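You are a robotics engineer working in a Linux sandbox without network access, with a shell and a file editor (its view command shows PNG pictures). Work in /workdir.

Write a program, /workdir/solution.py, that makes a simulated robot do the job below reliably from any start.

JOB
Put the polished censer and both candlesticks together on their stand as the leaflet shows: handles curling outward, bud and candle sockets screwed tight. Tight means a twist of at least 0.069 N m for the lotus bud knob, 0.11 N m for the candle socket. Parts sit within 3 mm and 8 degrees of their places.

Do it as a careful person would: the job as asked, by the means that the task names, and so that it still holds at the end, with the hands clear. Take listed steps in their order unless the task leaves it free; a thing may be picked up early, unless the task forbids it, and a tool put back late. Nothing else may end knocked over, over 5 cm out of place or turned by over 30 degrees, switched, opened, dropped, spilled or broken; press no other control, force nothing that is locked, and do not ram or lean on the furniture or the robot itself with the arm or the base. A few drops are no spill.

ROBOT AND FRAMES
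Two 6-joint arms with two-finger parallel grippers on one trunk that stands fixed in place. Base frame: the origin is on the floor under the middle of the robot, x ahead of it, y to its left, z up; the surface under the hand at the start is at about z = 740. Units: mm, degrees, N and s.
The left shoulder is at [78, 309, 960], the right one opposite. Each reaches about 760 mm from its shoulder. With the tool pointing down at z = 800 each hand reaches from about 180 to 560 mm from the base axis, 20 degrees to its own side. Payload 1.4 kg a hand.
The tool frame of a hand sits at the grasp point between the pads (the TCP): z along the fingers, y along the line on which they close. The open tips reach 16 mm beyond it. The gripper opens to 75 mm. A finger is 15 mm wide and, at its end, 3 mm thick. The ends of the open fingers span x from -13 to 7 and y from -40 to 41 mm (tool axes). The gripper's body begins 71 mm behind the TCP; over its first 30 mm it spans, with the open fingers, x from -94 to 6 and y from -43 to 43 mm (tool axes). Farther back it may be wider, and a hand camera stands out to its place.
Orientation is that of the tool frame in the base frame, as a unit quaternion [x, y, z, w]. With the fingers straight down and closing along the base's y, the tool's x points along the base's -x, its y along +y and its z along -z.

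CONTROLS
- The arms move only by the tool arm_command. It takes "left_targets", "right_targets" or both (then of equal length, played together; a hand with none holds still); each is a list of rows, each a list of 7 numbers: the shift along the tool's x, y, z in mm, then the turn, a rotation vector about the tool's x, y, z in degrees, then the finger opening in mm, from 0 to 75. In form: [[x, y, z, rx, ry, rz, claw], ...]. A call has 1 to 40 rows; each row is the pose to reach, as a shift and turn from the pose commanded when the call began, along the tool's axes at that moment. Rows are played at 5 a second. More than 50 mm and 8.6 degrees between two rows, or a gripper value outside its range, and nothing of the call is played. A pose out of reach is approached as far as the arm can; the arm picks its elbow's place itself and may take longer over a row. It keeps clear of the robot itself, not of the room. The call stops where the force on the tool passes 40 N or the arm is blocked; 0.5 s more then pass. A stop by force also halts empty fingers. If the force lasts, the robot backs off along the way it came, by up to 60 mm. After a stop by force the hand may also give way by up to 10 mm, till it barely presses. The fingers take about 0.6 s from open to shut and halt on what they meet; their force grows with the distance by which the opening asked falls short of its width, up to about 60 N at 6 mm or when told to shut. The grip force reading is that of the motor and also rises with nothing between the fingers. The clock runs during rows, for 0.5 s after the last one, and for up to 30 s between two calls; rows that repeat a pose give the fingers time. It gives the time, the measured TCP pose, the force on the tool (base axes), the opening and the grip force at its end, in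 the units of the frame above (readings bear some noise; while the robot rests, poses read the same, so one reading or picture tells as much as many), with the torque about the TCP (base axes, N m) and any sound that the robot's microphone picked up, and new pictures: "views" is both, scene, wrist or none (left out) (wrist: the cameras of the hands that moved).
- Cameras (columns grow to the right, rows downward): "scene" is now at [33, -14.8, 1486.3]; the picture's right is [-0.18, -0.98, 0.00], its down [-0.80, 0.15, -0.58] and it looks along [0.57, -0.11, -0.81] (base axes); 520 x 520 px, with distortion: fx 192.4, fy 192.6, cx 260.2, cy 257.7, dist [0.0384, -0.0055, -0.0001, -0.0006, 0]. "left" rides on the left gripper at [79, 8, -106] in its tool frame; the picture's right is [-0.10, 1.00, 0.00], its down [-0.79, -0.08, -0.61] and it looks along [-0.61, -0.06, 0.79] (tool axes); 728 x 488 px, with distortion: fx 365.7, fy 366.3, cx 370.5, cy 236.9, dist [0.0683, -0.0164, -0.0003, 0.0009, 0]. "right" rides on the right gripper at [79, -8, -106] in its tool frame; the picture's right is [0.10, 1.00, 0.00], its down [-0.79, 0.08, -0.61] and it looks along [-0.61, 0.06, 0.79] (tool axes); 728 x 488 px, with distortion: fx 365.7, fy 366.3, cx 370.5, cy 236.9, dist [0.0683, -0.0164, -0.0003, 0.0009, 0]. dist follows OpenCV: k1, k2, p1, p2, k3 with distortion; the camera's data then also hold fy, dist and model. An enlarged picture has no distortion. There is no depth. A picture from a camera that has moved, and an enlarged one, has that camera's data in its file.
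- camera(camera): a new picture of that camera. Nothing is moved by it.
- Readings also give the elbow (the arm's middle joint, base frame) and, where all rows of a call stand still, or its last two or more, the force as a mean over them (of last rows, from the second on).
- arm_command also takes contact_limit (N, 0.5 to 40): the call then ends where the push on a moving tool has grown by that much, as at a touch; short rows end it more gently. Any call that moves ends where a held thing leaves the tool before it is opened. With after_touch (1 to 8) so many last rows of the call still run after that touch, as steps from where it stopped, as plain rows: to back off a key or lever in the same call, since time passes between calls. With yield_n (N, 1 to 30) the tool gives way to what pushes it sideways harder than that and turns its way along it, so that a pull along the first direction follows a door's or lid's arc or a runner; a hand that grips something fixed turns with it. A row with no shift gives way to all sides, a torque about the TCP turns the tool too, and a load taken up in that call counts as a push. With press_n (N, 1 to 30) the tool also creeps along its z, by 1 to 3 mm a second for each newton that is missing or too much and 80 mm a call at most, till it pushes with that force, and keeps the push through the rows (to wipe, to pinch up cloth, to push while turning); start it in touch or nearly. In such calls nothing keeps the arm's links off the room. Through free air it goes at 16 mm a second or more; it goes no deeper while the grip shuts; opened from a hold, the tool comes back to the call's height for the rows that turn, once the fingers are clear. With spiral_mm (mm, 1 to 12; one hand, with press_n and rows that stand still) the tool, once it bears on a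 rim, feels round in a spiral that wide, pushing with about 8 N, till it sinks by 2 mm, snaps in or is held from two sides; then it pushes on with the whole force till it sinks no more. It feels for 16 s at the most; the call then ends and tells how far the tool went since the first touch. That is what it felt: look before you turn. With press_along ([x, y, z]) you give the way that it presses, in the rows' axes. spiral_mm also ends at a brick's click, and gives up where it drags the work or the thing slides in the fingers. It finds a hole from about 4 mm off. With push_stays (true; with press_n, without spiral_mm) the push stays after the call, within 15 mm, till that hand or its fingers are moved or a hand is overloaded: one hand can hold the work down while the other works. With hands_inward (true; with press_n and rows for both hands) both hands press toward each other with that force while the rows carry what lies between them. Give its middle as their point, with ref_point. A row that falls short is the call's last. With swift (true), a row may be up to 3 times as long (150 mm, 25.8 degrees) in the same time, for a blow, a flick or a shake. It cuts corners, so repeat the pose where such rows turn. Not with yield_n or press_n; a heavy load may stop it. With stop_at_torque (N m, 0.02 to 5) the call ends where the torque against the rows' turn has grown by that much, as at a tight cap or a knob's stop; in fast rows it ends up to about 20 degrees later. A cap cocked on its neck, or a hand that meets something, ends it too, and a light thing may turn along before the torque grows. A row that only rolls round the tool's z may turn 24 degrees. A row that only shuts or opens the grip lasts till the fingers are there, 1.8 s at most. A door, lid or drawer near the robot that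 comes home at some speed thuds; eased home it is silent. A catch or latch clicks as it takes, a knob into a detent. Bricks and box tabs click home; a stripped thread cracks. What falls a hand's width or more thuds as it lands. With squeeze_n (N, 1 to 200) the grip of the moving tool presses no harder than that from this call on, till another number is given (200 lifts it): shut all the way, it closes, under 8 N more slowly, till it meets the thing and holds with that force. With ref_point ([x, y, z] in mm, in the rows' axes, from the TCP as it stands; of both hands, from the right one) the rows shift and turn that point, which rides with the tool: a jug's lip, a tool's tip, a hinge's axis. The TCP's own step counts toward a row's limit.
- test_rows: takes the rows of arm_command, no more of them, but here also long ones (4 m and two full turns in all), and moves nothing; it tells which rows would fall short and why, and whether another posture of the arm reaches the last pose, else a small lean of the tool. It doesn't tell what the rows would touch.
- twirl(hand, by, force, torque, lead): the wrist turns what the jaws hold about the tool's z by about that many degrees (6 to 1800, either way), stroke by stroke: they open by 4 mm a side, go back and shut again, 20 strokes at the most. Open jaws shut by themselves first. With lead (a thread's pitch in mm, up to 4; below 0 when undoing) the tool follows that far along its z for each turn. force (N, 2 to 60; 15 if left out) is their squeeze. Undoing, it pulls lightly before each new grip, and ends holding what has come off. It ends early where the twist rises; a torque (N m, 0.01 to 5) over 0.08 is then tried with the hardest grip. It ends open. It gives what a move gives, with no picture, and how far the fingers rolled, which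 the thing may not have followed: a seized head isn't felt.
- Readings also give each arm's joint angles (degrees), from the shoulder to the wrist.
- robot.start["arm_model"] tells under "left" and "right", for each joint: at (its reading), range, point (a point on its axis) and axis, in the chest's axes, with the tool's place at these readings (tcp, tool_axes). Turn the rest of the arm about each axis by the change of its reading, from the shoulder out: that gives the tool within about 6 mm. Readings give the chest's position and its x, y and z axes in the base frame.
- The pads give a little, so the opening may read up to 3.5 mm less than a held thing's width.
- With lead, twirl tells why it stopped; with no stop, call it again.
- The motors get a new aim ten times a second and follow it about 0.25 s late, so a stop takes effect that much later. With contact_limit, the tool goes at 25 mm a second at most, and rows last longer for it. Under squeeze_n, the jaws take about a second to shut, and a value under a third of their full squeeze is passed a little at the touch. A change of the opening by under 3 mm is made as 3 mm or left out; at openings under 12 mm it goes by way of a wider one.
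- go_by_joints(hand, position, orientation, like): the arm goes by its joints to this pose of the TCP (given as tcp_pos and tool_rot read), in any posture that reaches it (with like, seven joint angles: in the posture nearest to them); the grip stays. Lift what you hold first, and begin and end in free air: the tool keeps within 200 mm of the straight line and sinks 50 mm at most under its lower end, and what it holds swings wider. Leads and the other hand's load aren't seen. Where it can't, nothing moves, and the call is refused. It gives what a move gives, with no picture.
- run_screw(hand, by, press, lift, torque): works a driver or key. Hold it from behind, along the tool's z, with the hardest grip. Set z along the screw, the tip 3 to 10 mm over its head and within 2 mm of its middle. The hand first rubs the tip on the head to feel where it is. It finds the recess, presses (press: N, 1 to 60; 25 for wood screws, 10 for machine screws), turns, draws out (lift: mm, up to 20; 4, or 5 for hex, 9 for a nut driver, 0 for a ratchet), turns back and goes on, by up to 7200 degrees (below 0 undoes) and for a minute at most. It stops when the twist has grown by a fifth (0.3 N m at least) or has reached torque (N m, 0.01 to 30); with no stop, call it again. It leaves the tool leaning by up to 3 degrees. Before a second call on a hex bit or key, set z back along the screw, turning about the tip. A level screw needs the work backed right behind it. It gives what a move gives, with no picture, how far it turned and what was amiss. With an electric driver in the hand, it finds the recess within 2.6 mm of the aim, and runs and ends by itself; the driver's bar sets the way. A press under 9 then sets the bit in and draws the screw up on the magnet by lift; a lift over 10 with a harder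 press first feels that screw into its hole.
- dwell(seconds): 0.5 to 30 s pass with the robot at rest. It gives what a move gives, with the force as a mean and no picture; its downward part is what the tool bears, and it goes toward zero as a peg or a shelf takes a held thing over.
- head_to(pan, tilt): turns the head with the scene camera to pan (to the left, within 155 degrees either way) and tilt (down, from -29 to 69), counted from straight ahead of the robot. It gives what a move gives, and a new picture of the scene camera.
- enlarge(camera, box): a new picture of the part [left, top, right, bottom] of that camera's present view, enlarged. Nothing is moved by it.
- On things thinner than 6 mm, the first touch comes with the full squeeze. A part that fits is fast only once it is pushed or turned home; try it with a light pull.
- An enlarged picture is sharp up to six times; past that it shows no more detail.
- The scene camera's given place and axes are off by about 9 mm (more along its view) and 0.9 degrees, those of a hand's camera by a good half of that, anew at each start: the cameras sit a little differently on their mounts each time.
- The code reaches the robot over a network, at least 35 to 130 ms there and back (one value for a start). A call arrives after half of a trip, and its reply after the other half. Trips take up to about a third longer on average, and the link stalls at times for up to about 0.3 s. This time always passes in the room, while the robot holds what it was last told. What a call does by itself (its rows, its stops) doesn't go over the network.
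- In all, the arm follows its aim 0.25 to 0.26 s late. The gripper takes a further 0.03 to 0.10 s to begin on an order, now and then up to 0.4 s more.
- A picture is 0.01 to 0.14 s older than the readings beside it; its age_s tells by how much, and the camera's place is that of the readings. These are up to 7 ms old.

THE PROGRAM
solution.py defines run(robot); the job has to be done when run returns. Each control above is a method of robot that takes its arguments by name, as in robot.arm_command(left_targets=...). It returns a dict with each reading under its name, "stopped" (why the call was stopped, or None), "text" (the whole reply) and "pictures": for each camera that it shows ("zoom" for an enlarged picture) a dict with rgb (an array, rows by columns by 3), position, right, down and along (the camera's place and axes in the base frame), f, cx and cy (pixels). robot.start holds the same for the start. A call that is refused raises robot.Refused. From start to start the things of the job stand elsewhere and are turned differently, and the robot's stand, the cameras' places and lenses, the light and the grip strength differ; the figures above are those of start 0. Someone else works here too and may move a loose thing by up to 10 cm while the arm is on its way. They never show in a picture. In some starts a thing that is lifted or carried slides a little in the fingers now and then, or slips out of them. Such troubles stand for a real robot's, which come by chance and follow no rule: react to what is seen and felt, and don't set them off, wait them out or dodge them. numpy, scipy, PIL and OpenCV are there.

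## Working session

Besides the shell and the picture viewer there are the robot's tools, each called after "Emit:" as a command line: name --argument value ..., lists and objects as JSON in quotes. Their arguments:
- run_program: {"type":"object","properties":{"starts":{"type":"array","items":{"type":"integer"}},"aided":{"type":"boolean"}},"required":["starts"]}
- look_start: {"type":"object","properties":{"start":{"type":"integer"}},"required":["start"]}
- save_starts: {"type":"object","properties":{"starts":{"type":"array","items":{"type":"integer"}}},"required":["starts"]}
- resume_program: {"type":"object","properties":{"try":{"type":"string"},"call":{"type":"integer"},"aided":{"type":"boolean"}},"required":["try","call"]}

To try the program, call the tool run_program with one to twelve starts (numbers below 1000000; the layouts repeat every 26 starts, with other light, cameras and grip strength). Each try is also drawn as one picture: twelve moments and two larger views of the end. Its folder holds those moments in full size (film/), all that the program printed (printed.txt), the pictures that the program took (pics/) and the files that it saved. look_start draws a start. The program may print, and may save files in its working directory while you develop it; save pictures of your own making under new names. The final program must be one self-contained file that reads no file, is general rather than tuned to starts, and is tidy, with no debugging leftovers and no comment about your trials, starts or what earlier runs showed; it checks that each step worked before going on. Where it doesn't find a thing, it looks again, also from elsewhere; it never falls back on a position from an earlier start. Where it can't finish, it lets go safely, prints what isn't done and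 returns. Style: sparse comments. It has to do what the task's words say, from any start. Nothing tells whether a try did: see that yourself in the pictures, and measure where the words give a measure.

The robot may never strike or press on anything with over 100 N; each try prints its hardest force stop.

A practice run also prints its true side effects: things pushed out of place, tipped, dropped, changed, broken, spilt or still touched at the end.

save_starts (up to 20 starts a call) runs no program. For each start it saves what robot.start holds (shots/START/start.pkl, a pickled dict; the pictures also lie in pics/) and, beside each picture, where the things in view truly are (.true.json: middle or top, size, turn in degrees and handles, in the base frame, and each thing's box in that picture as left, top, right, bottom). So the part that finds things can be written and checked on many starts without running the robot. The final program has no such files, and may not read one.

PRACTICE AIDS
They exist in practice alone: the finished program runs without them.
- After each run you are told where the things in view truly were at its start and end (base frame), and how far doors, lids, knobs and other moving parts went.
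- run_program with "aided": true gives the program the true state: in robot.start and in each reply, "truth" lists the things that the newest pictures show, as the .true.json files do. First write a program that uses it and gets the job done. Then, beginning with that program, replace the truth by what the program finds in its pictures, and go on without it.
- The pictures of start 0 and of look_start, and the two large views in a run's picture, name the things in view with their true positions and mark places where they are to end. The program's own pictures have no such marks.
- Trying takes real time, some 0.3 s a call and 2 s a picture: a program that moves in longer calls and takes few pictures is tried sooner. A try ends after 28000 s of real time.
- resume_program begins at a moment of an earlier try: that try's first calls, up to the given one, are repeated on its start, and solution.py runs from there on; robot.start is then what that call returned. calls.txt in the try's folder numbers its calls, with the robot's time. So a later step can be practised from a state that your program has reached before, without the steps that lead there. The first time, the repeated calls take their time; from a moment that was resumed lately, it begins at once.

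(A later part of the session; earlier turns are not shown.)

```bash
cd /workdir; cat src/e_world.py
```

```text
# ---------------------------------------------------------------- the work place

def finger_hull():
    z = np.r_[16, 14:-51:-4.]
    back = np.interp(z, [-50, -38, -13, 14, 16], [-95, -59, -29, -9.1, -4.6])
    front, outer = (np.interp(z, FINGER[:, 0], FINGER[:, i]) for i in (2, 4))
    grow = .06 * (16 - z)
    sides = np.full_like(z, 3.5), np.maximum(outer + 2 + grow, 4)
    return np.concatenate([np.c_[x, y, z] for x in (back - grow, (back + front) / 2, front + grow) for y in sides])


def box_hull(*spans):
    X = np.stack(np.meshgrid(*[np.linspace(a, b, int((b - a) / 22) + 2) for a, b in spans]), -1).reshape(-1, 3)
    return X[((X == X.min(0)) | (X == X.max(0))).any(1)]


FINGER_HULL = finger_hull()
HAND_HULL = np.r_[box_hull((-97, 8), (-50, 50), (-101, -71)), box_hull((-84, -4), (-40, 40), (-210, -120)),
                  box_hull((62, 95), (-22, 22), (-122, -92)), box_hull((10, 50), (-15, 15), (-130, -110))]


def clear_of_robot(hand, q, room):
    """Whether the hand keeps off the robot's pedestal, mast and shoulders."""
    x, y, z = np.moveaxis(apply(fk(hand, q), np.r_[HAND_HULL[::3], [(0, 40, 16), (0, -40, 16)]]), -1, 0)
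    shoulder = norm([x - 60, abs(y) - 300, np.maximum(z - 1000, 0)], axis=0)
    return (((x > 178 + room) | (z > 885 + room)) & (x > 30) & (shoulder > 105 + room)).all(-1)


class Relief:
    """The height of whatever stands on the table."""
    CELL, CORNER, SIZE = 2, np.array([-200, -1000]), np.array([700, 1000])

    def __init__(self, things):
        height = np.full(self.SIZE, TABLE, np.float32)
        for thing in things:
            X = apply(thing.T, thing.shape.skin)
            if thing.kind == 'leaflet':
                X = np.concatenate([X + d for d in product((-10, -6, 6, 10), (-10, -6, 6, 10), [10])])
            np.maximum.at(height, self.cells(X), X[:, 2])
        self.fine = cv2.dilate(height, np.ones((3, 3)))
        self.bare = cv2.erode(self.fine, np.ones((3, 3)))
        self.coarse = cv2.dilate(height, cv2.getStructuringElement(cv2.MORPH_ELLIPSE, (15, 15)))

    def cells(self, X):
        at = ((X[..., :2] - self.CORNER) / self.CELL).astype(np.int32).clip(0, self.SIZE - 1)
        return at[..., 0], at[..., 1]

    def above(self, X, height):
        return (X[..., 2] - height[self.cells(X)]).min(-1)

    def under_fingers(self, tools, gap, slack=False):
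        X = FINGER_HULL + np.multiply.outer(gap, [[0, .5, 0]])
        return self.above(apply(tools, np.concatenate([X, X * [1, -1, 1]], -2)), self.bare if slack else self.fine)

    def under_hand(self, tools):
        return self.above(apply(tools, HAND_HULL), self.coarse)


def parked(arm):
    return np.array([62. * arm.side, 0, 105, 70, 0, 0])


class Bench:
    """The things on the table, and the two arms that look at them and move among them."""

    def __init__(self, robot):
        self.robot, self.things, self.rng = robot, [], np.random.default_rng(0)
        self.arms = [Arm(robot, hand) for hand in SIDE]
        self.scene_error, self.top = None, None
        self.setbacks, self.lost_at = 0, np.array([450, 0, TABLE])

    def all(self, kind):
        return [t for t in self.things if t.kind == kind]

    def relief(self, without=()):
        return Relief([t for t in self.things if t not in without and all(t is not a.held for a in self.arms)])

    def on_top(self, X, border):
        return all(cv2.pointPolygonTest(self.top, (float(x), float(y)), True) > border for x, y in X[:, :2])

    def carry(self, thing, T):
        """Puts a thing at T, together with all that rests on it."""
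        change = T @ inv(thing.T)
        for other in self.things:
            if thing in other.chain():
                other.T = change @ other.T

    def settle(self):
        """Draws each seated part back toward its seat, so that the errors of fits do not add up."""
        for thing in sorted(self.things, key=lambda t: len(t.chain())):
            if thing.base:
                self.carry(thing, nudge(thing.T, SETTLING * between(thing.T, thing.base.T @ thing.place)))

    def missing(self, *kinds):
        return [kind for kind in kinds if len(self.all(kind)) < NEEDED[kind]]

    def forget(self, thing):
        self.lost_at = thing.centre
        self.things = [t for t in self.things if thing not in t.chain()]

    # ------------------------------------------------------------ moving

    def other(self, arm):
        return self.arms[arm is self.arms[0]]

    def travel(self, arm, goal):
        """Goes to these joint angles over everything on the table."""
        self.park(self.other(arm))
        self.swing(arm, goal)

    def swing(self, arm, goal):
        relief = self.relief()
        X = FINGER_HULL + [0, arm.gap / 2, 0]
        X = np.r_[X, X * [1, -1, 1], HAND_HULL]
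        if arm.held:
            X = np.r_[X, apply(arm.grip, arm.held.shape.rough)]
        # A foot may slide down by the length of its rod.
        room = 60 if arm.held and arm.held.kind == 'foot' else 22
        near = norm(between(arm.tool, arm.true(goal)) * [1, 1, 0, 2, 2, 2]) < 25
        for level in range(760, 1200, 15):
            via = []
            for q in arm.q, goal:
                rise = max(0, level - apply(arm.true(q), X)[:, 2].min())
                high = arm.solve(shift(z=rise) @ arm.true(q))
                if margin(high) < 0 or high[2] < min(q[2], 30) - .1:
                    high = (q + np.array([0, -1, 0, 1, 0, 0]) * rise / 7).clip(LO + 2, HI - 2)
                via.append(high)
            if near or relief.above(apply(arm.true(np.linspace(*via, 60)), X), relief.coarse).min() > room:
                break
        corners = np.array([arm.q, *via, goal])
        steps = between(arm.true(corners[:-1]), arm.true(corners[1:]))
        effort = np.max([norm(steps[:, :3], axis=1) / 32, norm(steps[:, 3:], axis=1) / 6.5,
                         abs(np.diff(corners, axis=0)).max(1) / 6.5], 0) * [1.6, 1, 1.6] + 1e-3
        at = np.r_[0, np.cumsum(effort)]
        n = int(at[-1]) + 4
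        pace = np.cumsum(np.minimum(np.minimum(np.arange(n) + 1, n - np.arange(n)), 4) ** 1.5)
        arm.follow(np.array([np.interp(pace / pace[-1] * at[-1], at, joint) for joint in corners.T]).T)
        arm.sync()

    def slide(self, arm, T, step=8):
        """Moves the tool along a straight line, slowing down at its end."""
        start = arm.tool
        d = between(start, T)
        n = int(max(norm(d[:3]), 2 * norm(d[3:])) / step * 1.5) + 2
        path = arm.solve(np.array([nudge(start, d * u) for u in 1 - np.linspace(1, 0, n + 1)[1:] ** 1.6]))
        if margin(path).min() < 0:
            raise Trouble(f'the {arm.hand} arm cannot reach that far')
        arm.follow(path)

    def withdraw(self, arm, rise):
        if margin(arm.solve(shift(z=np.linspace(0, rise, 6)) @ arm.tool)).min() > .5:
            self.slide(arm, shift(z=rise) @ arm.tool, 12)
        else:
            up = np.array([0, -1, 0, 1, 0, 0]) * rise / 7
            arm.follow(np.linspace(arm.q, (arm.q + up).clip(LO + 1, HI - 1), int(rise / 10) + 3)[1:])

    def park(self, *arms):
        for arm in arms:
            if norm(arm.q - parked(arm)) > 10:
                self.swing(arm, parked(arm))

    # ------------------------------------------------------------ looking

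    def scene_view(self):
        whole = View(self.robot.head_to(pan=0, tilt=55)['pictures']['scene'])
        u = whole.project(np.array([(x, y, TABLE) for x in (170, 930) for y in (-620, 620)]))
        lo, hi = np.maximum(u.min(0), 0), np.minimum(u.max(0), whole.size)
        cuts = [np.linspace(a, b, int((b - a) / whole.f / .5) + 2) for a, b in zip(lo, hi)]
        boxes_ = [[max(x0 - 3, 0), max(y0 - 3, 0), x1 + 3, y1 + 3] for (x0, x1), (y0, y1) in
                  product(*[zip(c, c[1:]) for c in cuts])]
        return View(stitch([self.robot.enlarge(camera='scene', box=[min(int(v), 520) for v in box])['pictures']['zoom']
                            for box in boxes_]))

    def survey(self):
        """Checks the known things with the scene camera and looks for the missing ones."""
        self.park(*self.arms)
        self.settle()
        view = self.scene_view()
        given = view.T
        if self.scene_error is None:
            self.things = find(view, [])
            cov, scatter = spread([6, 6, 9, .9, .9, .9]), 15
        else:
            view.T, cov, scatter = given @ self.scene_error, spread([2, 2, 2, .2, .2, .2]), 2
        known = [t for t in self.things if t.kind != 'leaflet']
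        for thing in known:
            thing.cov = None if thing.base else level_cov(scatter, 3)
        fit(view, known, self.all('leaflet'), cov, (8, 4, 3, 3))
        self.scene_error = inv(given) @ view.T
        for thing in known:
            if thing.home and thing.base:
                self.inspect(view, thing)
            elif thing.seen > 30 and not present(thing):
                self.follow_up(view, thing)
        self.things += find(view, self.things)
        blue = cv2.morphologyEx(view.mask('table'), cv2.MORPH_OPEN, np.ones((25, 25)))
        corners = [view.on_level(u, TABLE)[:2] for u in cv2.convexHull(cv2.findNonZero(blue))[:, 0]]
        self.top = np.array(corners, np.float32)
        return view

    def inspect(self, view, thing):
        """Checks that the uppermost part of a stack is still there, and fully down."""
        free = Body(thing.shape, thing.T, spread([.4, .4, 3, 2, 2, 2]))
        fit(view, [free], [t for t in self.things if t is not thing], reach=(10, 6, 3, 2))
        note('inspect', thing.kind, round(thing.seen), thing.score, thing.contrast, free.score, between(thing.T, free.T).round(1))
        if thing.seen > 100 and not any(t.base is thing for t in self.things):
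            if not present(free, .25):
                self.forget(thing)
            elif (free.T - thing.T)[2, 3] > 2.8 and free.score > thing.score + .1:
                thing.sit(thing.base, inv(thing.base.T) @ free.T)

    def follow_up(self, view, thing):
        """Forgets a thing that has gone, unless it is found nearby with its load."""
        group = [t for t in self.things if thing in t.chain()]
        others = [t for t in self.things if t not in group]
        if len(group) > 1:
            d = search(view, group, others, level_cov(45, 12), thing.centre, self.rng)
            self.carry(thing, nudge(thing.T, d, thing.centre))
            thing.cov = level_cov(5, 3)
            fit(view, group, others, reach=(10, 5, 3))
        if not present(thing):
            self.forget(thing)

    def look(self, arm, sought=None):
        """Takes a picture and fits the camera and the things to it; the sought thing may be farther off."""
        T, cov = arm.camera()
        view = View(self.robot.camera(camera=arm.hand)['pictures'][arm.hand], T)
        hand, far_hand = arm.bodies(), self.other(arm).bodies()
        things = [t for t in self.things if t not in hand + far_hand and t.kind != 'leaflet']
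        self.settle()
        for thing in things:
            thing.score = thing.seen = thing.contrast = 0
        things = [t for t in things if len(outline(view, t, [], 20, view.f * .1).u)]
        view.trusted = False
        if not things:
            return view
        ahead = np.array([T[:3, 3] + 200 * T[:3, 2]])
        J = pixel_rates(view, Outline(ahead[[0, 0]], None, np.eye(2), None, None), T[:3, 3])
        if np.sqrt(np.diag(J @ cov @ J.T).max()) > view.f / 70:
            view.T = nudge(T, -search(view, things, hand, cov, T[:3, 3], self.rng))
        before = {t: t.T for t in things}
        for thing in things:
            thing.cov = level_cov(*PLAY.get(thing.kind, (.25, 1)) if thing.base else (1.3, 1.2))
        for body in hand:
            body.T = view.T @ inv(T) @ body.T
        if sought in things and not sought.base:
            sought.cov = level_cov(2.5, 8 if tilt(sought.T) > 30 else 2)
            others = [t for t in things + hand if t is not sought]
            d = search(view, [sought], others, sought.cov, sought.centre, self.rng)
            sought.T = nudge(sought.T, d, sought.centre)
        cov = fit(view, things, hand + far_hand + self.all('leaflet'), cov, (14, 8, 4, 2.5, 2))
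        view.trusted = sum(t.seen * (t.score + .25 * t.contrast - .47) for t in things) > 20
        for thing in things:
            if not (view.trusted and (thing.base or present(thing))):
                thing.T = before[thing]
        if view.trusted:
            arm.learn(view.T, cov[:6, :6])
        view.T = arm.tool @ arm.mount
        return view

    def fit_held(self, arm, view, reach, guesses, cov):
        """The held thing as the picture shows it, starting from each of these guesses."""
        thing, tool, pivot = arm.held, arm.tool, np.eye(6)
        pivot[:3, 3:] = np.radians(np.cross(apply(tool, arm.grip[:3, 3]) - apply(tool, PAD), np.eye(3)))
        bodies = [Body(thing.shape, T, pivot @ cov @ pivot.T) for T in guesses]
        for body in bodies:
            fit(view, [body], [t for t in self.things + arm.bodies() if t is not thing], reach=reach)
            body.worth = body.seen * (body.score - .3)
        return max(bodies, key=lambda b: b.worth)

    def look_at_held(self, arm, view):
        """Fits the held thing to the picture of its own hand; it may have slid in the fingers."""
        tool, turning = arm.tool, arm.held.kind != 'handle'
        reach = np.array([14, 8, 4, 2, 1]) * (view.f / view.local(arm.held.centre)[2] / 2.6) ** .5 + 1
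        guesses = slides(arm, turning)
        best = self.fit_held(arm, view, reach, guesses[:1], spread((.9, .4, .9, 1, 1.5, 1), tool))
        sliding = spread((1, .4, 1, 1.5, 4 if turning else 1, 1.5), tool) + spread((0, 0, 3, 0, 0, 0))
        slid = self.fit_held(arm, view, reach, guesses[:1 if best.score > .5 + .1 * turning else None], sliding)
        note('fits', best.worth, best.score, between(arm.gripped, inv(tool) @ best.T).round(1), slid.worth, slid.score, between(arm.gripped, inv(tool) @ slid.T).round(1))
        if slid.seen > 110 and slid.worth > 1.25 * max(best.worth, 0) + 12:
            best, arm.gripped = slid, inv(tool) @ slid.T
        arm.held.T, arm.grip = best.T, inv(tool) @ best.T
        return best.score > .3 or best.seen < 110

    def viewpoint(self, arm, seat, doubt):
        """Joint angles from which the other hand's camera does most to settle the doubt about the held part's place."""
        helper, relief, held = self.other(arm), self.relief(), arm.tool @ arm.grip
        mouth = apply(seat.pose, np.array([0, 0, seat.depth + 3]))
        way, height, far, roll, aside, up = self.rng.uniform((0, 17, 220, -80, -30, 10), (360, 52, 540, 80, 30, 26), (12000, 6)).T
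        eyes = shift(*mouth) @ rz(way) @ ry(height) @ shift(-far) @ ry(90) @ rz(90 + roll) @ ry(aside) @ rx(-up)
        tools, eyes = eyes @ inv(helper.mount), eyes[:, :3, 3]
        q, left = helper.solve(tools), inv(inv(doubt) + sight_info(eyes - mouth))
        cost = 6 * np.sqrt(left[:, 0, 0] + left[:, 1, 1]) + (15 / margin(q)) ** 2 + (15 / height) ** 2 + far / 400
        ok = np.flatnonzero(margin(q) > 4)
        ok = ok[clear_of_robot(helper.hand, q[ok], 15) & (relief.under_fingers(tools[ok], 75) > 35) & (relief.under_hand(tools[ok]) > 35)]
        for body, X in product(set(self.things + arm.bodies()) - {arm.held}, [mouth, *apply(held, np.array([(0, 0, 3), (0, 0, 13)]))]):
            ok = ok[~body.shape.hides(body.T, eyes[ok], X)]
        busy = skeleton(arm.hand, np.array([arm.q, arm.solve(shift(*(seat.pose - held)[:3, 3]) @ arm.tool)]))[:, None, None]
        for i in ok[np.argsort(cost[ok])]:
            path = np.linspace([helper.q, parked(helper)], q[i], 9)[1:].reshape(-1, 6)
            if (norm(skeleton(helper.hand, path)[:, :, None] - busy, axis=-1) > GIRTH + GIRTH[:, None]).all():
                note('viewpoint', helper.hand, len(ok), wrap(way[i] - yaw(arm.tool) - 90, 180), height[i], far[i], q[i].round(), np.sqrt(np.diag(left[i])))
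                return q[i]
        return None

    def watch(self, arm, seat):
        """Measures the held part against its seat with the other hand's camera, from two sides if it can."""
        helper, doubt, watching = self.other(arm), spread((2, 1, 2, 0, 0, 0), arm.tool)[:3, :3], False
        for _ in range(2):
            q = self.viewpoint(arm, seat, doubt)
            if q is not None:
                helper.opening, poses = 75, [t.T for t in self.things]
                self.swing(helper, q)
                trusted = self.look(helper).trusted
                for thing, T in zip(self.things, poses):
                    thing.T = T
                if watching := trusted and self.look_across(arm, seat, doubt):
                    doubt = inv(inv(doubt) + sight_info((helper.tool @ helper.mount - arm.held.T)[:3, 3]))
        return watching

    def look_across(self, arm, seat, doubt=np.eye(3)):
        """Corrects the held part's place by how it stands to its seat in the other hand's enlarged picture."""
        helper, held = self.other(arm), arm.tool @ arm.grip
        T, hands = helper.tool @ helper.mount, arm.bodies() + helper.bodies()
        x, y, z = apply(inv(T), apply(held, np.array([0, 0, 10])))
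        centre, half = (370, 237) + 366 * np.array([x, y]) / z, 366 * 65 / z
        box = np.r_[centre - half, centre + half].clip(0, (728, 488) * 2)
        view = View(self.robot.enlarge(camera=helper.hand, box=box.astype(int).tolist())['pictures']['zoom'], T)
        reach = np.array([4, 2.4, 1.2, .6, .4]) * view.f / z
        stack = [t for t in self.things if t is not arm.held and seat.base in t.chain()]
        for thing in stack:
            thing.cov = None
        fit(view, stack, hands, spread((1.5, 1.5, .5, .1, .1, .1), T), reach)
        mouth = seat.base.shape.around(apply(seat.T, np.array([0, 0, seat.depth])), arm.held.shape.hi[1] + 12)
        mouth, coarse, found = Body(mouth, seat.base.T), view.T, []
        for x, y in product((-1.6, 0, 1.6), repeat=2):
            view.T = coarse @ shift(x, y)
            fit(view, [mouth], stack + hands, spread((1, 1, .1, .01, .01, .01), T), reach[2:])
            found.append((mouth.score - .02 * norm((view.T - coarse)[:3, 3]), view.T))
        score, view.T = max(found, key=lambda pair: pair[0])
        if score < .35:
            view.T = coarse
        info = sight_info((view.T - held)[:3, 3])
        cov = block_diag(18 * info / info.trace() + np.eye(3) / 1e3, spread((0, 0, 0, .7, 2.5, .7), arm.tool)[3:, 3:])
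        best = self.fit_held(arm, view, reach, [held], cov)
        if best.score < .45:
            best = self.fit_held(arm, view, reach, [held, *slides(arm, True)], cov)
        d = between(held, best.T)
        d[:3] = inv(inv(doubt) + info) @ info @ d[:3]
        note('across', seat.base.score, score, best.score, round(best.seen), between(T, coarse)[:3].round(1), between(coarse, view.T)[:3].round(1), 'd', (d.reshape(2, 3) @ held[:3, :3]).ravel().round(1), across=(view, stack + [best], arm))
        if sound := (score > .35 or seat.base.score > .2) and best.score > .35:
            arm.grip = inv(arm.tool) @ nudge(held, d)
        return sound

    def calibrate(self, arm):
        """Looks at the table from several postures till the arm's errors are known."""
        centre = np.median([t.centre for t in self.things], 0) - ROOT[arm.hand][:3, 3]
        toward, mounted, good = np.degrees(np.arctan2(centre[1], centre[0])), False, 0
        relief = self.relief()
        for swing, reach, height, heading, lean in ((0, 240, 940, 0, 0), (12, 330, 910, -35, 8), (-8, 330, 900, 40, 8),
                                                    (5, 400, 890, 0, 22), (25, 260, 920, -20, 0),
                                                    (-20, 260, 930, 20, -5), (0, 200, 980, 0, -8)):
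            T = shift(*ROOT[arm.hand][:2, 3]) @ rz(toward + swing * arm.side) @ shift(reach, 0, height)
            T = T @ rz(heading * arm.side) @ ry(180 - lean)
            if margin(arm.solve(T)) > 2 and min(relief.under_fingers(T, 75), relief.under_hand(T)) > 40:
                self.travel(arm, arm.solve(T))
                if not mounted:
                    mounted = arm.fit_mount(self.robot.enlarge(camera=arm.hand, box=[170, 130, 560, 390])['pictures']['zoom'])
                good += mounted and self.look(arm).trusted
                if good == 4:
                    break
        if good < 2:
            raise Trouble(f'the {arm.hand} arm could not be calibrated')

    def hunt(self, kind):
        """Looks over the table with the hands' cameras till no thing of this kind is missing."""
        spots = sorted(product((300, 470, 640), range(-400, 401, 200)), key=lambda spot: norm(spot - self.lost_at[:2]))
        for i, (x, y) in enumerate([self.lost_at[:2]] * 4 + spots):
            arm = self.arms[i % 2 if i < 4 else int(y < 0)]
            toward, relief = np.degrees(np.arctan2(y - 300 * arm.side, x - 60)), self.relief()
            for lean, far in product((-25, -10, 5, 20)[::1 if i < 2 else -1], (290, 350)):
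                camera = rz(toward + self.rng.uniform(-40, 40)) @ ry(180 - lean) @ arm.mount
                T = shift(x, y, TABLE) @ shift(*-camera[:3, 3]) @ camera @ shift(0, .25 * far, -far) @ inv(arm.mount)
                if (margin(arm.solve(T)) > 4 and clear_of_robot(arm.hand, arm.solve(T), 15)
                        and min(relief.under_fingers(T, 75), relief.under_hand(T)) > 40):
                    arm.opening = 75
                    self.travel(arm, arm.solve(T))
                    self.things += find(self.look(arm), self.things, arm.bodies())
                    break
            if not self.missing(kind):
                return
        raise Trouble(f'a {kind} cannot be found')


SETTLING = np.array([.4, .4, .4, .4, .4, .05])
PLAY = {'plinth': (.3, .6), 'bowl': (.5, 1.2), 'lid': (.4, 1), 'foot': (.45, 1), 'handle': (.6, 3)}


def sight_info(sight):
    """What a picture tells about the place of a point that lies so far, and that way, from its camera."""
    way = unit(sight)
    return (np.eye(3) - way[..., None] * way[..., None, :]) * (1500 / norm(sight, axis=-1)[..., None, None]) ** 2


def slipped(x, z, pitch):
    """A change of a thing's place between the pads."""
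    return shift(*PAD + (x, 0, z)) @ ry(pitch) @ shift(*-PAD)


def slides(arm, turning):
    """Poses that the held part may have taken by sinking and turning between the pads, or lying nearer or farther."""
    tool, poses = arm.tool, []
    pad = apply(tool, PAD)
    top = apply(tool @ arm.gripped, arm.held.shape.corners)[:, 2].max()
    for sunk, pitch in product(np.arange(0, max(top - pad[2], 11), 5), (0, -10, 10) if turning else [0]):
        poses.append(shift(z=-sunk) @ tool @ slipped(0, 0, pitch) @ arm.gripped)
    sight = unit(pad - apply(tool, arm.mount[:3, 3]))
    return poses + [shift(*depth * sight) @ poses[0] for depth in (-7, 7) if turning]


def present(thing, bar=.55):
    return thing.score + .5 * thing.contrast > bar
```

```bash
cd /workdir; cat src/f_plan.py
```

```text
# ---------------------------------------------------------------- choosing grasps

# For each part: how low the fingertips reach on it, and its width for each heading of the hand.
GRASPS = {'stand': (20.3, {-90: 52, 90: 52}), 'plinth': (15.5, {0: 48, 90: 66}),
          'bowl': (58.5, dict.fromkeys(range(0, 180, 15), 54)), 'lid': (7, {0: 56}), 'bud': (3.5, {0: 21}),
          'handle': (22, {0: 6, 180: 6, 90: 14, -90: 14}), 'foot': (42, {0: 6}), 'stem': (22, {0: 24}), 'dish': (3.5, {0: 56}),
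          'socket': (8, {0: 22})}
WALL = shift(62.5)
KEEP_OFF = dict(foot=85, bowl=75, block=75, leaflet=0)
FINGERTIP = np.array([(6.1, 0, 14), (3.8, 0, 16), (-4.6, 0, 16), (-9.1, 0, 14)])
LAID = ROLLING | {'handle'}
SPARE, STOPOVER, EDGEWISE = 14, 5, 10


@cache
def grasps(kind):
    """Tool poses in the part's frame, by grasp and symmetric copy, and each grasp's width."""
    floor, widths = GRASPS[kind]
    found = []
    for heading, lean in product(widths, range(-135, 140, 5)):
        edgewise = kind == 'handle' and heading % 180 > 0
        least = {'stand': -10, 'foot': -55}.get(kind, -35)
        if not (abs(lean) > 50 if edgewise else kind in LAID or least <= lean < 70):
            continue
        # The fingertips must not reach past the side on which the part may be lying.
        G = ry(180 - lean) @ shift(*-PAD)
        tip, way = apply(G, FINGERTIP), np.sign(lean) * (kind in LAID and abs(lean) > 25)
        back = way * max((way * tip[:, 0]).max() - (1.2 if edgewise else 4.7 if kind == 'handle' else 7.3), 0)
        G = rz(heading) @ shift(-back, 0, floor - 5 * edgewise - tip[:, 2].min()) @ G
        G = shift(2.2) @ G if kind == 'handle' else G
        found.append((WALL @ G if kind == 'stand' else G, widths[heading]))
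    for a, b in product((0, 5, 10), (90, -90)) if kind in SCREWED else ():
        found.append((shift(*SHAPES[kind].mid) @ rz(a) @ rx(b) @ shift(*-PAD - (1, 0, 2.5)), SHAPES[kind].hi[2]))
    return symmetries(kind) @ np.array([G for G, _ in found])[:, None], np.array([width for _, width in found])


def opened(width):
    """How far the fingers open round a part. A handle that is taken by its edges needs room for its curl."""
    return np.where(abs(width - 12.5) < 3.5, 56, np.minimum(width + np.minimum(SPARE, 1.5 * width), 75))


def lean_of(tools):
    return np.degrees(np.arctan2(-tools[..., 2, 0], -tools[..., 2, 2]))


def steep(tools, slack):
    return (tools[..., 2, 2] < -.4 + .04 * slack) & (abs(tools[..., 2, 1]) < .3 + .05 * slack)


def tool_costs(arm, tools, width, relief, rise, slack=False):
    """How awkward each tool pose is to reach from above; infinite where it cannot be done.

    Plans keep a reserve, which slack frees once the part is in the hand.
    """
    costs = np.full(tools.shape[:-2], np.inf)
    at = np.nonzero(steep(tools, slack))
    T, width = tools[at], np.broadcast_to(width, costs.shape)[at]
    q = arm.solve(np.array([T, shift(z=rise) @ T]))
    room, bend = margin(q).min(0), np.nan_to_num(q[..., 2]).min(0) - KINK
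    ok = (room > 5 - 3 * slack) & (bend > 16 - 6 * slack)
    T, q, width, at = T[ok], q[0, ok], width[ok], tuple(i[ok] for i in at)
    cost = ((np.maximum(14 - room[ok], 0) / 6) ** 2 + (np.maximum(50 - bend[ok], 0) / 18) ** 2 + (q[:, 4] / 50) ** 2
            + (q[:, 5] / 110) ** 2 + ((lean_of(T) - 12) / 30) ** 2 + (T[:, 2, 1] / .2) ** 2)
    for i in np.array_split(np.arange(len(T)), 1 + len(T) // 1000) if len(T) else ():
        shut, free, wide = (relief.under_fingers(T[i], gap, slack) for gap in
                            (width[i], opened(width[i]), width[i] + SPARE + 10))
        hand = relief.under_hand(T[i])
        clear = (np.minimum(shut, free) > 1.5 - 1.5 * slack) & (hand > 8 - 4 * slack)
        clear &= clear_of_robot(arm.hand, q[i], 10 - 10 * slack)
        cost[i] += np.where(clear, (np.maximum(25 - hand, 0) / 12) ** 2 + 2 * (wide < 1.5), np.inf)
    costs[at] = cost
    return costs


def headroom(kind, T):
    """How far above its grasp the hand is clear of a part."""
    shape = SHAPES[kind]
    return max(25, .7 * shape.radius) if (tilt(T) > 30).any() else shape.hi[2] - GRASPS[kind][0] + 16


def site_costs(bench, kind, T, relief, rise=None):
    """Costs of a part at T, or at each of several like poses, by arm, grasp and copy."""
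    G, widths = grasps(kind)
    tools, rise = T[..., None, None, :, :] @ G, rise or headroom(kind, T)
    costs = np.min([np.stack([tool_costs(arm, tools, widths[:, None], relief, rise, slack) for arm in bench.arms], -3)
                    + 15 * slack for slack in {False, bench.setbacks > 1}], 0)
    if kind == 'handle':
        costs += EDGEWISE * (widths[:, None] > 6)
    return costs + .4 * bench.setbacks * bench.rng.random(costs.shape[-3:])


def for_turning(costs):
    """Costs of the copies of a grasp as the middle of a stroke."""
    return np.mean([np.roll(costs, k, -1) for k in range(-2, 3)], 0)


def free_places(bench, kind, relief, barred, lying):
    """Poses in which a part could be set down on the table."""
    shape, places = SHAPES[kind], []
    radius = norm(shape.corners[:, :2], axis=1).max() + 12
    disc = radius * np.array([(0, 0, 0)] + [(r * np.cos(a), r * np.sin(a), 0) for r in (.5, 1) for a in np.arange(12) * .52])
    for x, y in product(np.arange(150, 600, 30), np.arange(-540, 541, 30)):
        X = disc + (x, y, TABLE)
        if relief.above(X, relief.coarse) > -1 and bench.on_top(X[:1], radius + 45) and not barred(kind, X[0]):
            places.append(shift(x, y))
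    sides = FALLEN[kind][:1 if kind in ROUND else 3] if lying else [np.eye(4)]
    ways = [rz(a) @ side for side in sides for a in range(0, 360 if lying or kind not in ROUND else 1, 30)]
    poses = [resting(kind, P @ R @ shift(*-shape.mid)) for P in places for R in ways]
    return np.array([poses[i] for i in bench.rng.permutation(len(poses))[:160]]).reshape(-1, 4, 4)


def landings(arm, kind, grip, width, places, relief, slack=False):
    """Tool poses that set a held part down, by place, spin and slant, with their costs.

    A part that rights itself may be let go a little aslant, and any part a little above the table.
    """
    slants = np.arange(-15, 16, 5) if kind in ROLLING | {'foot'} else np.zeros(1)
    tools = (places[:, None] @ symmetries(kind) @ inv(grip) @ shift(*PAD))[:, :, None] @ ry(slants) @ shift(*-PAD)
    costs = np.full(tools.shape[:3], np.inf)
    at = np.nonzero(steep(tools, slack))
    low = apply(tools[at] @ grip, SHAPES[kind].corners[::3])[..., 2].min(-1)
    lift = (low + 2.5 - apply(tools[at], FINGERTIP)[..., 2].min(-1)).clip(0, 3)
    tools[at] = shift(z=TABLE - low + lift) @ tools[at]
    costs[at] = tool_costs(arm, tools[at], width, relief, 25, slack) + .3 * (slants[at[2]] / 5) ** 2 + .2 * lift
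    return tools, costs


def seat_costs(bench, kind, seat):
    costs = site_costs(bench, kind, seat.pose, bench.relief([occupant(bench.things, seat)]), seat.depth + 25)
    if kind in SCREWED:
        costs = np.where(grasps(kind)[0][..., 2, 2] < -.72, for_turning(costs), np.inf)
    return 2 * costs.min(-1)


def near(stands, reserve=15, tools=np.zeros((0, 4, 4))):
    """A test of whether a part is in the way of a stand, or of the hand, at one of these poses."""
    hull = apply(tools, np.r_[HAND_HULL, FINGER_HULL + (0, 37, 0), FINGER_HULL - (0, 41, 0)]).reshape(-1, 3)

    def barred(kind, X):
        local, size = abs(apply(inv(stands), X[None])[..., 0, :2]), SHAPES[kind].hi
        low = hull[hull[:, 2] < TABLE + size[2] + 10 + reserve]
        return ((local < SHAPES['stand'].hi[:2] + KEEP_OFF.get(kind, 55) + reserve).all(-1).any()
                or (norm((low - X)[:, :2], axis=1) < size[0] + 20 + reserve).any())
    return barred


def relief_at_turn(bench, thing):
    """The table as it will be when it is this part's turn, without the part."""
    built = bench.all('stand')
    for kind, (base, places, _) in STEPS.items():
        built += [Thing(kind, t.T @ T) for t in built if t.kind == base for T in places]
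        if kind == thing.kind:
            break
    used = {t.kind for t in built} - {thing.kind}
    return Relief(built + [t for t in bench.things if t is not thing and t.kind not in used])


Move = namedtuple('Move', 'cost arm tool width places onward', defaults=(None, None))


def route(bench, thing, goal, barred, stopover=True):
    """The first move of the best way to take a part to a goal, given as costs by arm and grasp.

    Without a goal, any place will do from which it can be taken later, upright if possible.
    """
    kind, relief = thing.kind, bench.relief([thing])
    start = site_costs(bench, kind, thing.T, relief)
    G, widths = grasps(kind)
    take = start.min(-1)

    def move(a, g, cost, *stop):
        return Move(take[a, g] + cost, bench.arms[a], G[g, start[a, g].argmin()], widths[g], *stop)

    total = take + (np.inf if goal is None else goal)
    a, g = np.unravel_index(total.argmin(), total.shape)
    best = move(a, g, np.inf if goal is None else goal[a, g])
    if best.cost < STOPOVER + 2 or not stopover:
        return best
    if kind == 'handle' and goal is not None:
        seats = [s for s in handle_stations(bench.things) if occupant(bench.things, s) in (None, thing)]
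        there = site_costs(bench, kind, np.array([s.pose for s in seats]).reshape(-1, 4, 4), relief).min(-1)
        onward = STOPOVER + (there + goal).min((1, 2))
        hops = STOPOVER + (there[:, None] + there).min((2, 3))
        for _ in range(2):
            onward = np.minimum(onward, (hops + onward).min(1, initial=np.inf))
        for seat, costs in zip(seats, there + onward[:, None, None]):
            a, g = np.unravel_index((take + costs).argmin(), take.shape)
            best = min(best, move(a, g, costs[a, g], seat), key=lambda m: m.cost)
        goal = np.minimum(goal, (there + onward[:, None, None]).min(0, initial=np.inf))
    for lying in [False] * (kind != 'handle') + [True] * (kind in LAID):
        if lying and (best.cost < 2 * STOPOVER + 5 or kind == 'handle' and thing.base):
            break
        places = free_places(bench, kind, relief, barred, lying)
        there = site_costs(bench, kind, places, relief_at_turn(bench, thing) if goal is None else relief).min(-1)
        if lying and kind in ROLLING:
            raising = abs(G[:, 0, 2, 2] + np.cos(np.radians(45))) < .05
            onward = 2 * STOPOVER + 4 + np.where(raising, there, np.inf).min((1, 2))
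        else:
            onward = STOPOVER + (there + (0 if goal is None else goal)).min((1, 2))
        onward += norm(places[:, :2, 3] - thing.T[:2, 3], axis=1) / 250
        places, onward = (x[np.argsort(onward)[:60]] for x in (places, onward))
        for a, g in zip(*np.nonzero(take + onward.min(initial=np.inf) < best.cost)):
            costs = landings(bench.arms[a], kind, inv(G[g, 0]), widths[g], places, relief)[1].min((1, 2)) + onward
            best = min(best, move(a, g, costs.min(), places, onward), key=lambda m: m.cost)
    return best


def next_move(bench, kind):
    """The part of this kind to take next, its move and the seat that it is meant for."""
    barred = near(bench.all('stand')[0].T)
    for seat in open_seats(bench.things, kind):
        goal = seat_costs(bench, kind, seat)
        loose = [t for t in bench.all(kind) if not t.home and occupant(bench.things, seat) in (None, t)]
        for stopover in False, True:
            moves = {t: route(bench, t, goal, barred, stopover) for t in loose}
            thing = min(moves, key=lambda t: moves[t].cost, default=None)
            if thing and moves[thing].cost < (np.inf if stopover else STOPOVER + 2):
                return thing, moves[thing], seat
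    raise Trouble(f'no {kind} is within reach')


def rehearse(bench):
    """The cost of the hardest step, were the set built with the stand where it is."""
    trial, worst = copy(bench), 0
    trial.things = [t for t in bench.things if t.home or t.kind in ('block', 'leaflet', 'handle')]
    for kind in STEPS:
        while seats := open_seats(trial.things, kind):
            seat = seats[0]
            cost = seat_costs(trial, kind, seat).min()
            if kind == 'handle' and any(not t.home for t in trial.all(kind)):
                try:
                    thing, move, seat = next_move(trial, kind)
                except Trouble:
                    return np.inf
                trial.things.remove(thing)
                cost = move.cost - 2 * STOPOVER
            part, worst = Thing(kind, seat.pose), max(worst, cost)
            part.base, part.home = seat.base, True
            trial.things.append(part)
    return worst


def stand_move(bench):
    """The next move toward a place for the stand at which each handle goes straight into its ear."""
    stand, loose = bench.all('stand')[0], loose_parts(bench)
    fixed, relief = bench.relief([stand, *loose]), bench.relief([stand])
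    grid = product(range(340, 540, 20), range(-160, 161, 20), range(0, 180, 12))
    places = np.array([shift(x, y, TABLE) @ rz(a) for x, y, a in grid])
    plan = stand.shape.rough * [1.1, 1.35, 0]
    places = places[[bench.on_top(apply(T, stand.shape.corners[:4]), 25)
                     and fixed.above(apply(T, plan), fixed.coarse) > -1 for T in places]]

    def costs(kind, T, rise=None):
        return site_costs(bench, kind, places @ T, fixed, rise).min(-1)

    def holding(T):
        return np.minimum(site_costs(bench, 'stand', T, relief), site_costs(bench, 'stand', T, fixed) + 3)

    take = np.min([site_costs(bench, 'handle', t.T, bench.relief([t, *loose])).min(-1) for t in bench.all('handle')], 0)
    total = sum((take.clip(0, 30) + 2 * costs('handle', shift(z=34) @ T, 60)).min((1, 2)) for T in STEPS['handle'][1])
    far = np.maximum(norm((places - stand.T)[:, :2, 3], axis=1) / 45, abs(wrap(yaw(places) - yaw(stand.T), 180)) / 27)
    total += 4 * (far > 1) + .2 * far + [3 * sum(near(T, 0)(t.kind, t.centre) for t in loose) for T in places]
    best, start = np.argsort(total)[:150], holding(stand.T)
    places, total = places[best], total[best]
    total += sum(costs('foot', shift(z=95) @ T, 30).min((1, 2)) for T in STEPS['foot'][1])
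    end = holding(places)
    total = total[:, None, None] + start.min(-1) + end.min(-1)
    if np.isinf(total.min(initial=np.inf)):
        raise Trouble('there is no better place for the stand')
    i, a, g = np.unravel_index(total.argmin(), total.shape)
    (G, widths), stands = grasps('stand'), np.array([stand.T, places[i]])
    tools = G[g, [start[a, g].argmin(), end[i, a, g].argmin()]]
    blocking = [t for t in loose if near(places[i], 0)(t.kind, t.centre)
                or np.isinf(tool_costs(bench.arms[a], stands @ tools, widths[g], Relief([t]), 25)).any()]
    if blocking:
        return clear_away(bench, blocking, near(stands, tools=stands @ tools))
    return stand, Move(total.min(), bench.arms[a], tools[0], widths[g], places[[i]], 0), None


def loose_parts(bench):
    return [t for t in bench.things if t.kind in STEPS and not t.base]


def clear_away(bench, things, barred):
    moves = {t: route(bench, t, None, barred) for t in things}
    thing = min(moves, key=lambda t: moves[t].cost, default=None)
    if not thing or np.isinf(moves[thing].cost):
        raise Trouble('nothing can be cleared away')
    return thing, moves[thing], None


def best_shove(bench, things):
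    """The part, the arm and the first and last tool pose of a push with shut fingers that brings it into the open."""
    options = []
    for thing, way in product(things, rz(np.arange(0, 360, 15))):
        X, ahead, rest = apply(thing.T, thing.shape.rough), way[:3, 0], bench.relief([thing])
        if any(rest.above(X + s * ahead, rest.bare) < -3 for s in (15, 30, 45)) or not bench.on_top(X + 45 * ahead, 40):
            continue
        low = X[X[:, 2] < X[:, 2].min() + 20]
        tip = low.mean(0) + ahead * ((low - low.mean(0)) @ ahead).min() - 14 * ahead
        tips = shift(*tip[:2], X[:, 2].min() + 5) @ way @ rz(np.arange(0, 360, 30))[:, None] @ ry(180 - np.arange(-20, 61, 10))
        path = np.array([shift(*s * ahead) @ tips @ shift(z=-16) for s in (0, 28, 56)])
        then = min(site_costs(bench, thing.kind, shift(*45 * ahead) @ thing.T, rest).min(), 30)
        for arm in bench.arms:
            costs = tool_costs(arm, path[0], 0, bench.relief(), 40, True) + tool_costs(arm, path, 0, rest, 40, True).max(0)
            costs += 3 * abs(tips[..., :3, 0] @ ahead)
            i, j = np.unravel_index(costs.argmin(), costs.shape)
            options.append((costs.min() + then, thing, arm, path[0, i, j], path[-1, i, j]))
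    cost, *shove = min(options, key=lambda option: option[0], default=[np.inf])
    if np.isinf(cost):
        raise Trouble('nothing can be pushed into the open')
    return shove


def hemmed_in(bench):
    """The loose parts that will be hard to get at once the set has grown beside them."""
    def cost(thing, relief):
        return site_costs(bench, thing.kind, thing.T, relief).min()

    return [t for t in loose_parts(bench) if t.lifts < 2 and near(bench.all('stand')[0].T, 120)(t.kind, t.centre)
            and cost(t, relief_at_turn(bench, t)) > cost(t, bench.relief([t])) + 8]


def with_room(bench, kind):
    """The next move for this kind of part or, where loose parts hinder it, a move that clears one of them away."""
    def without(things):
        trial = copy(bench)
        trial.things = [t for t in bench.things if t not in things]
        return next_move(trial, kind)

    with suppress(Trouble):
        return without([])
    hindering = [t for t in loose_parts(bench) if t.kind != kind]
    wanted, move, _ = without(hindering)
    for thing in sorted(hindering, key=lambda t: -norm(t.centre - wanted.centre)):
        if len(hindering) > 1:
            with suppress(Trouble):
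                move = without(set(hindering) - {thing})[1]
                hindering.remove(thing)
    return clear_away(bench, hindering, near(bench.all('stand')[0].T, 40, wanted.T @ move.tool[None]))
```

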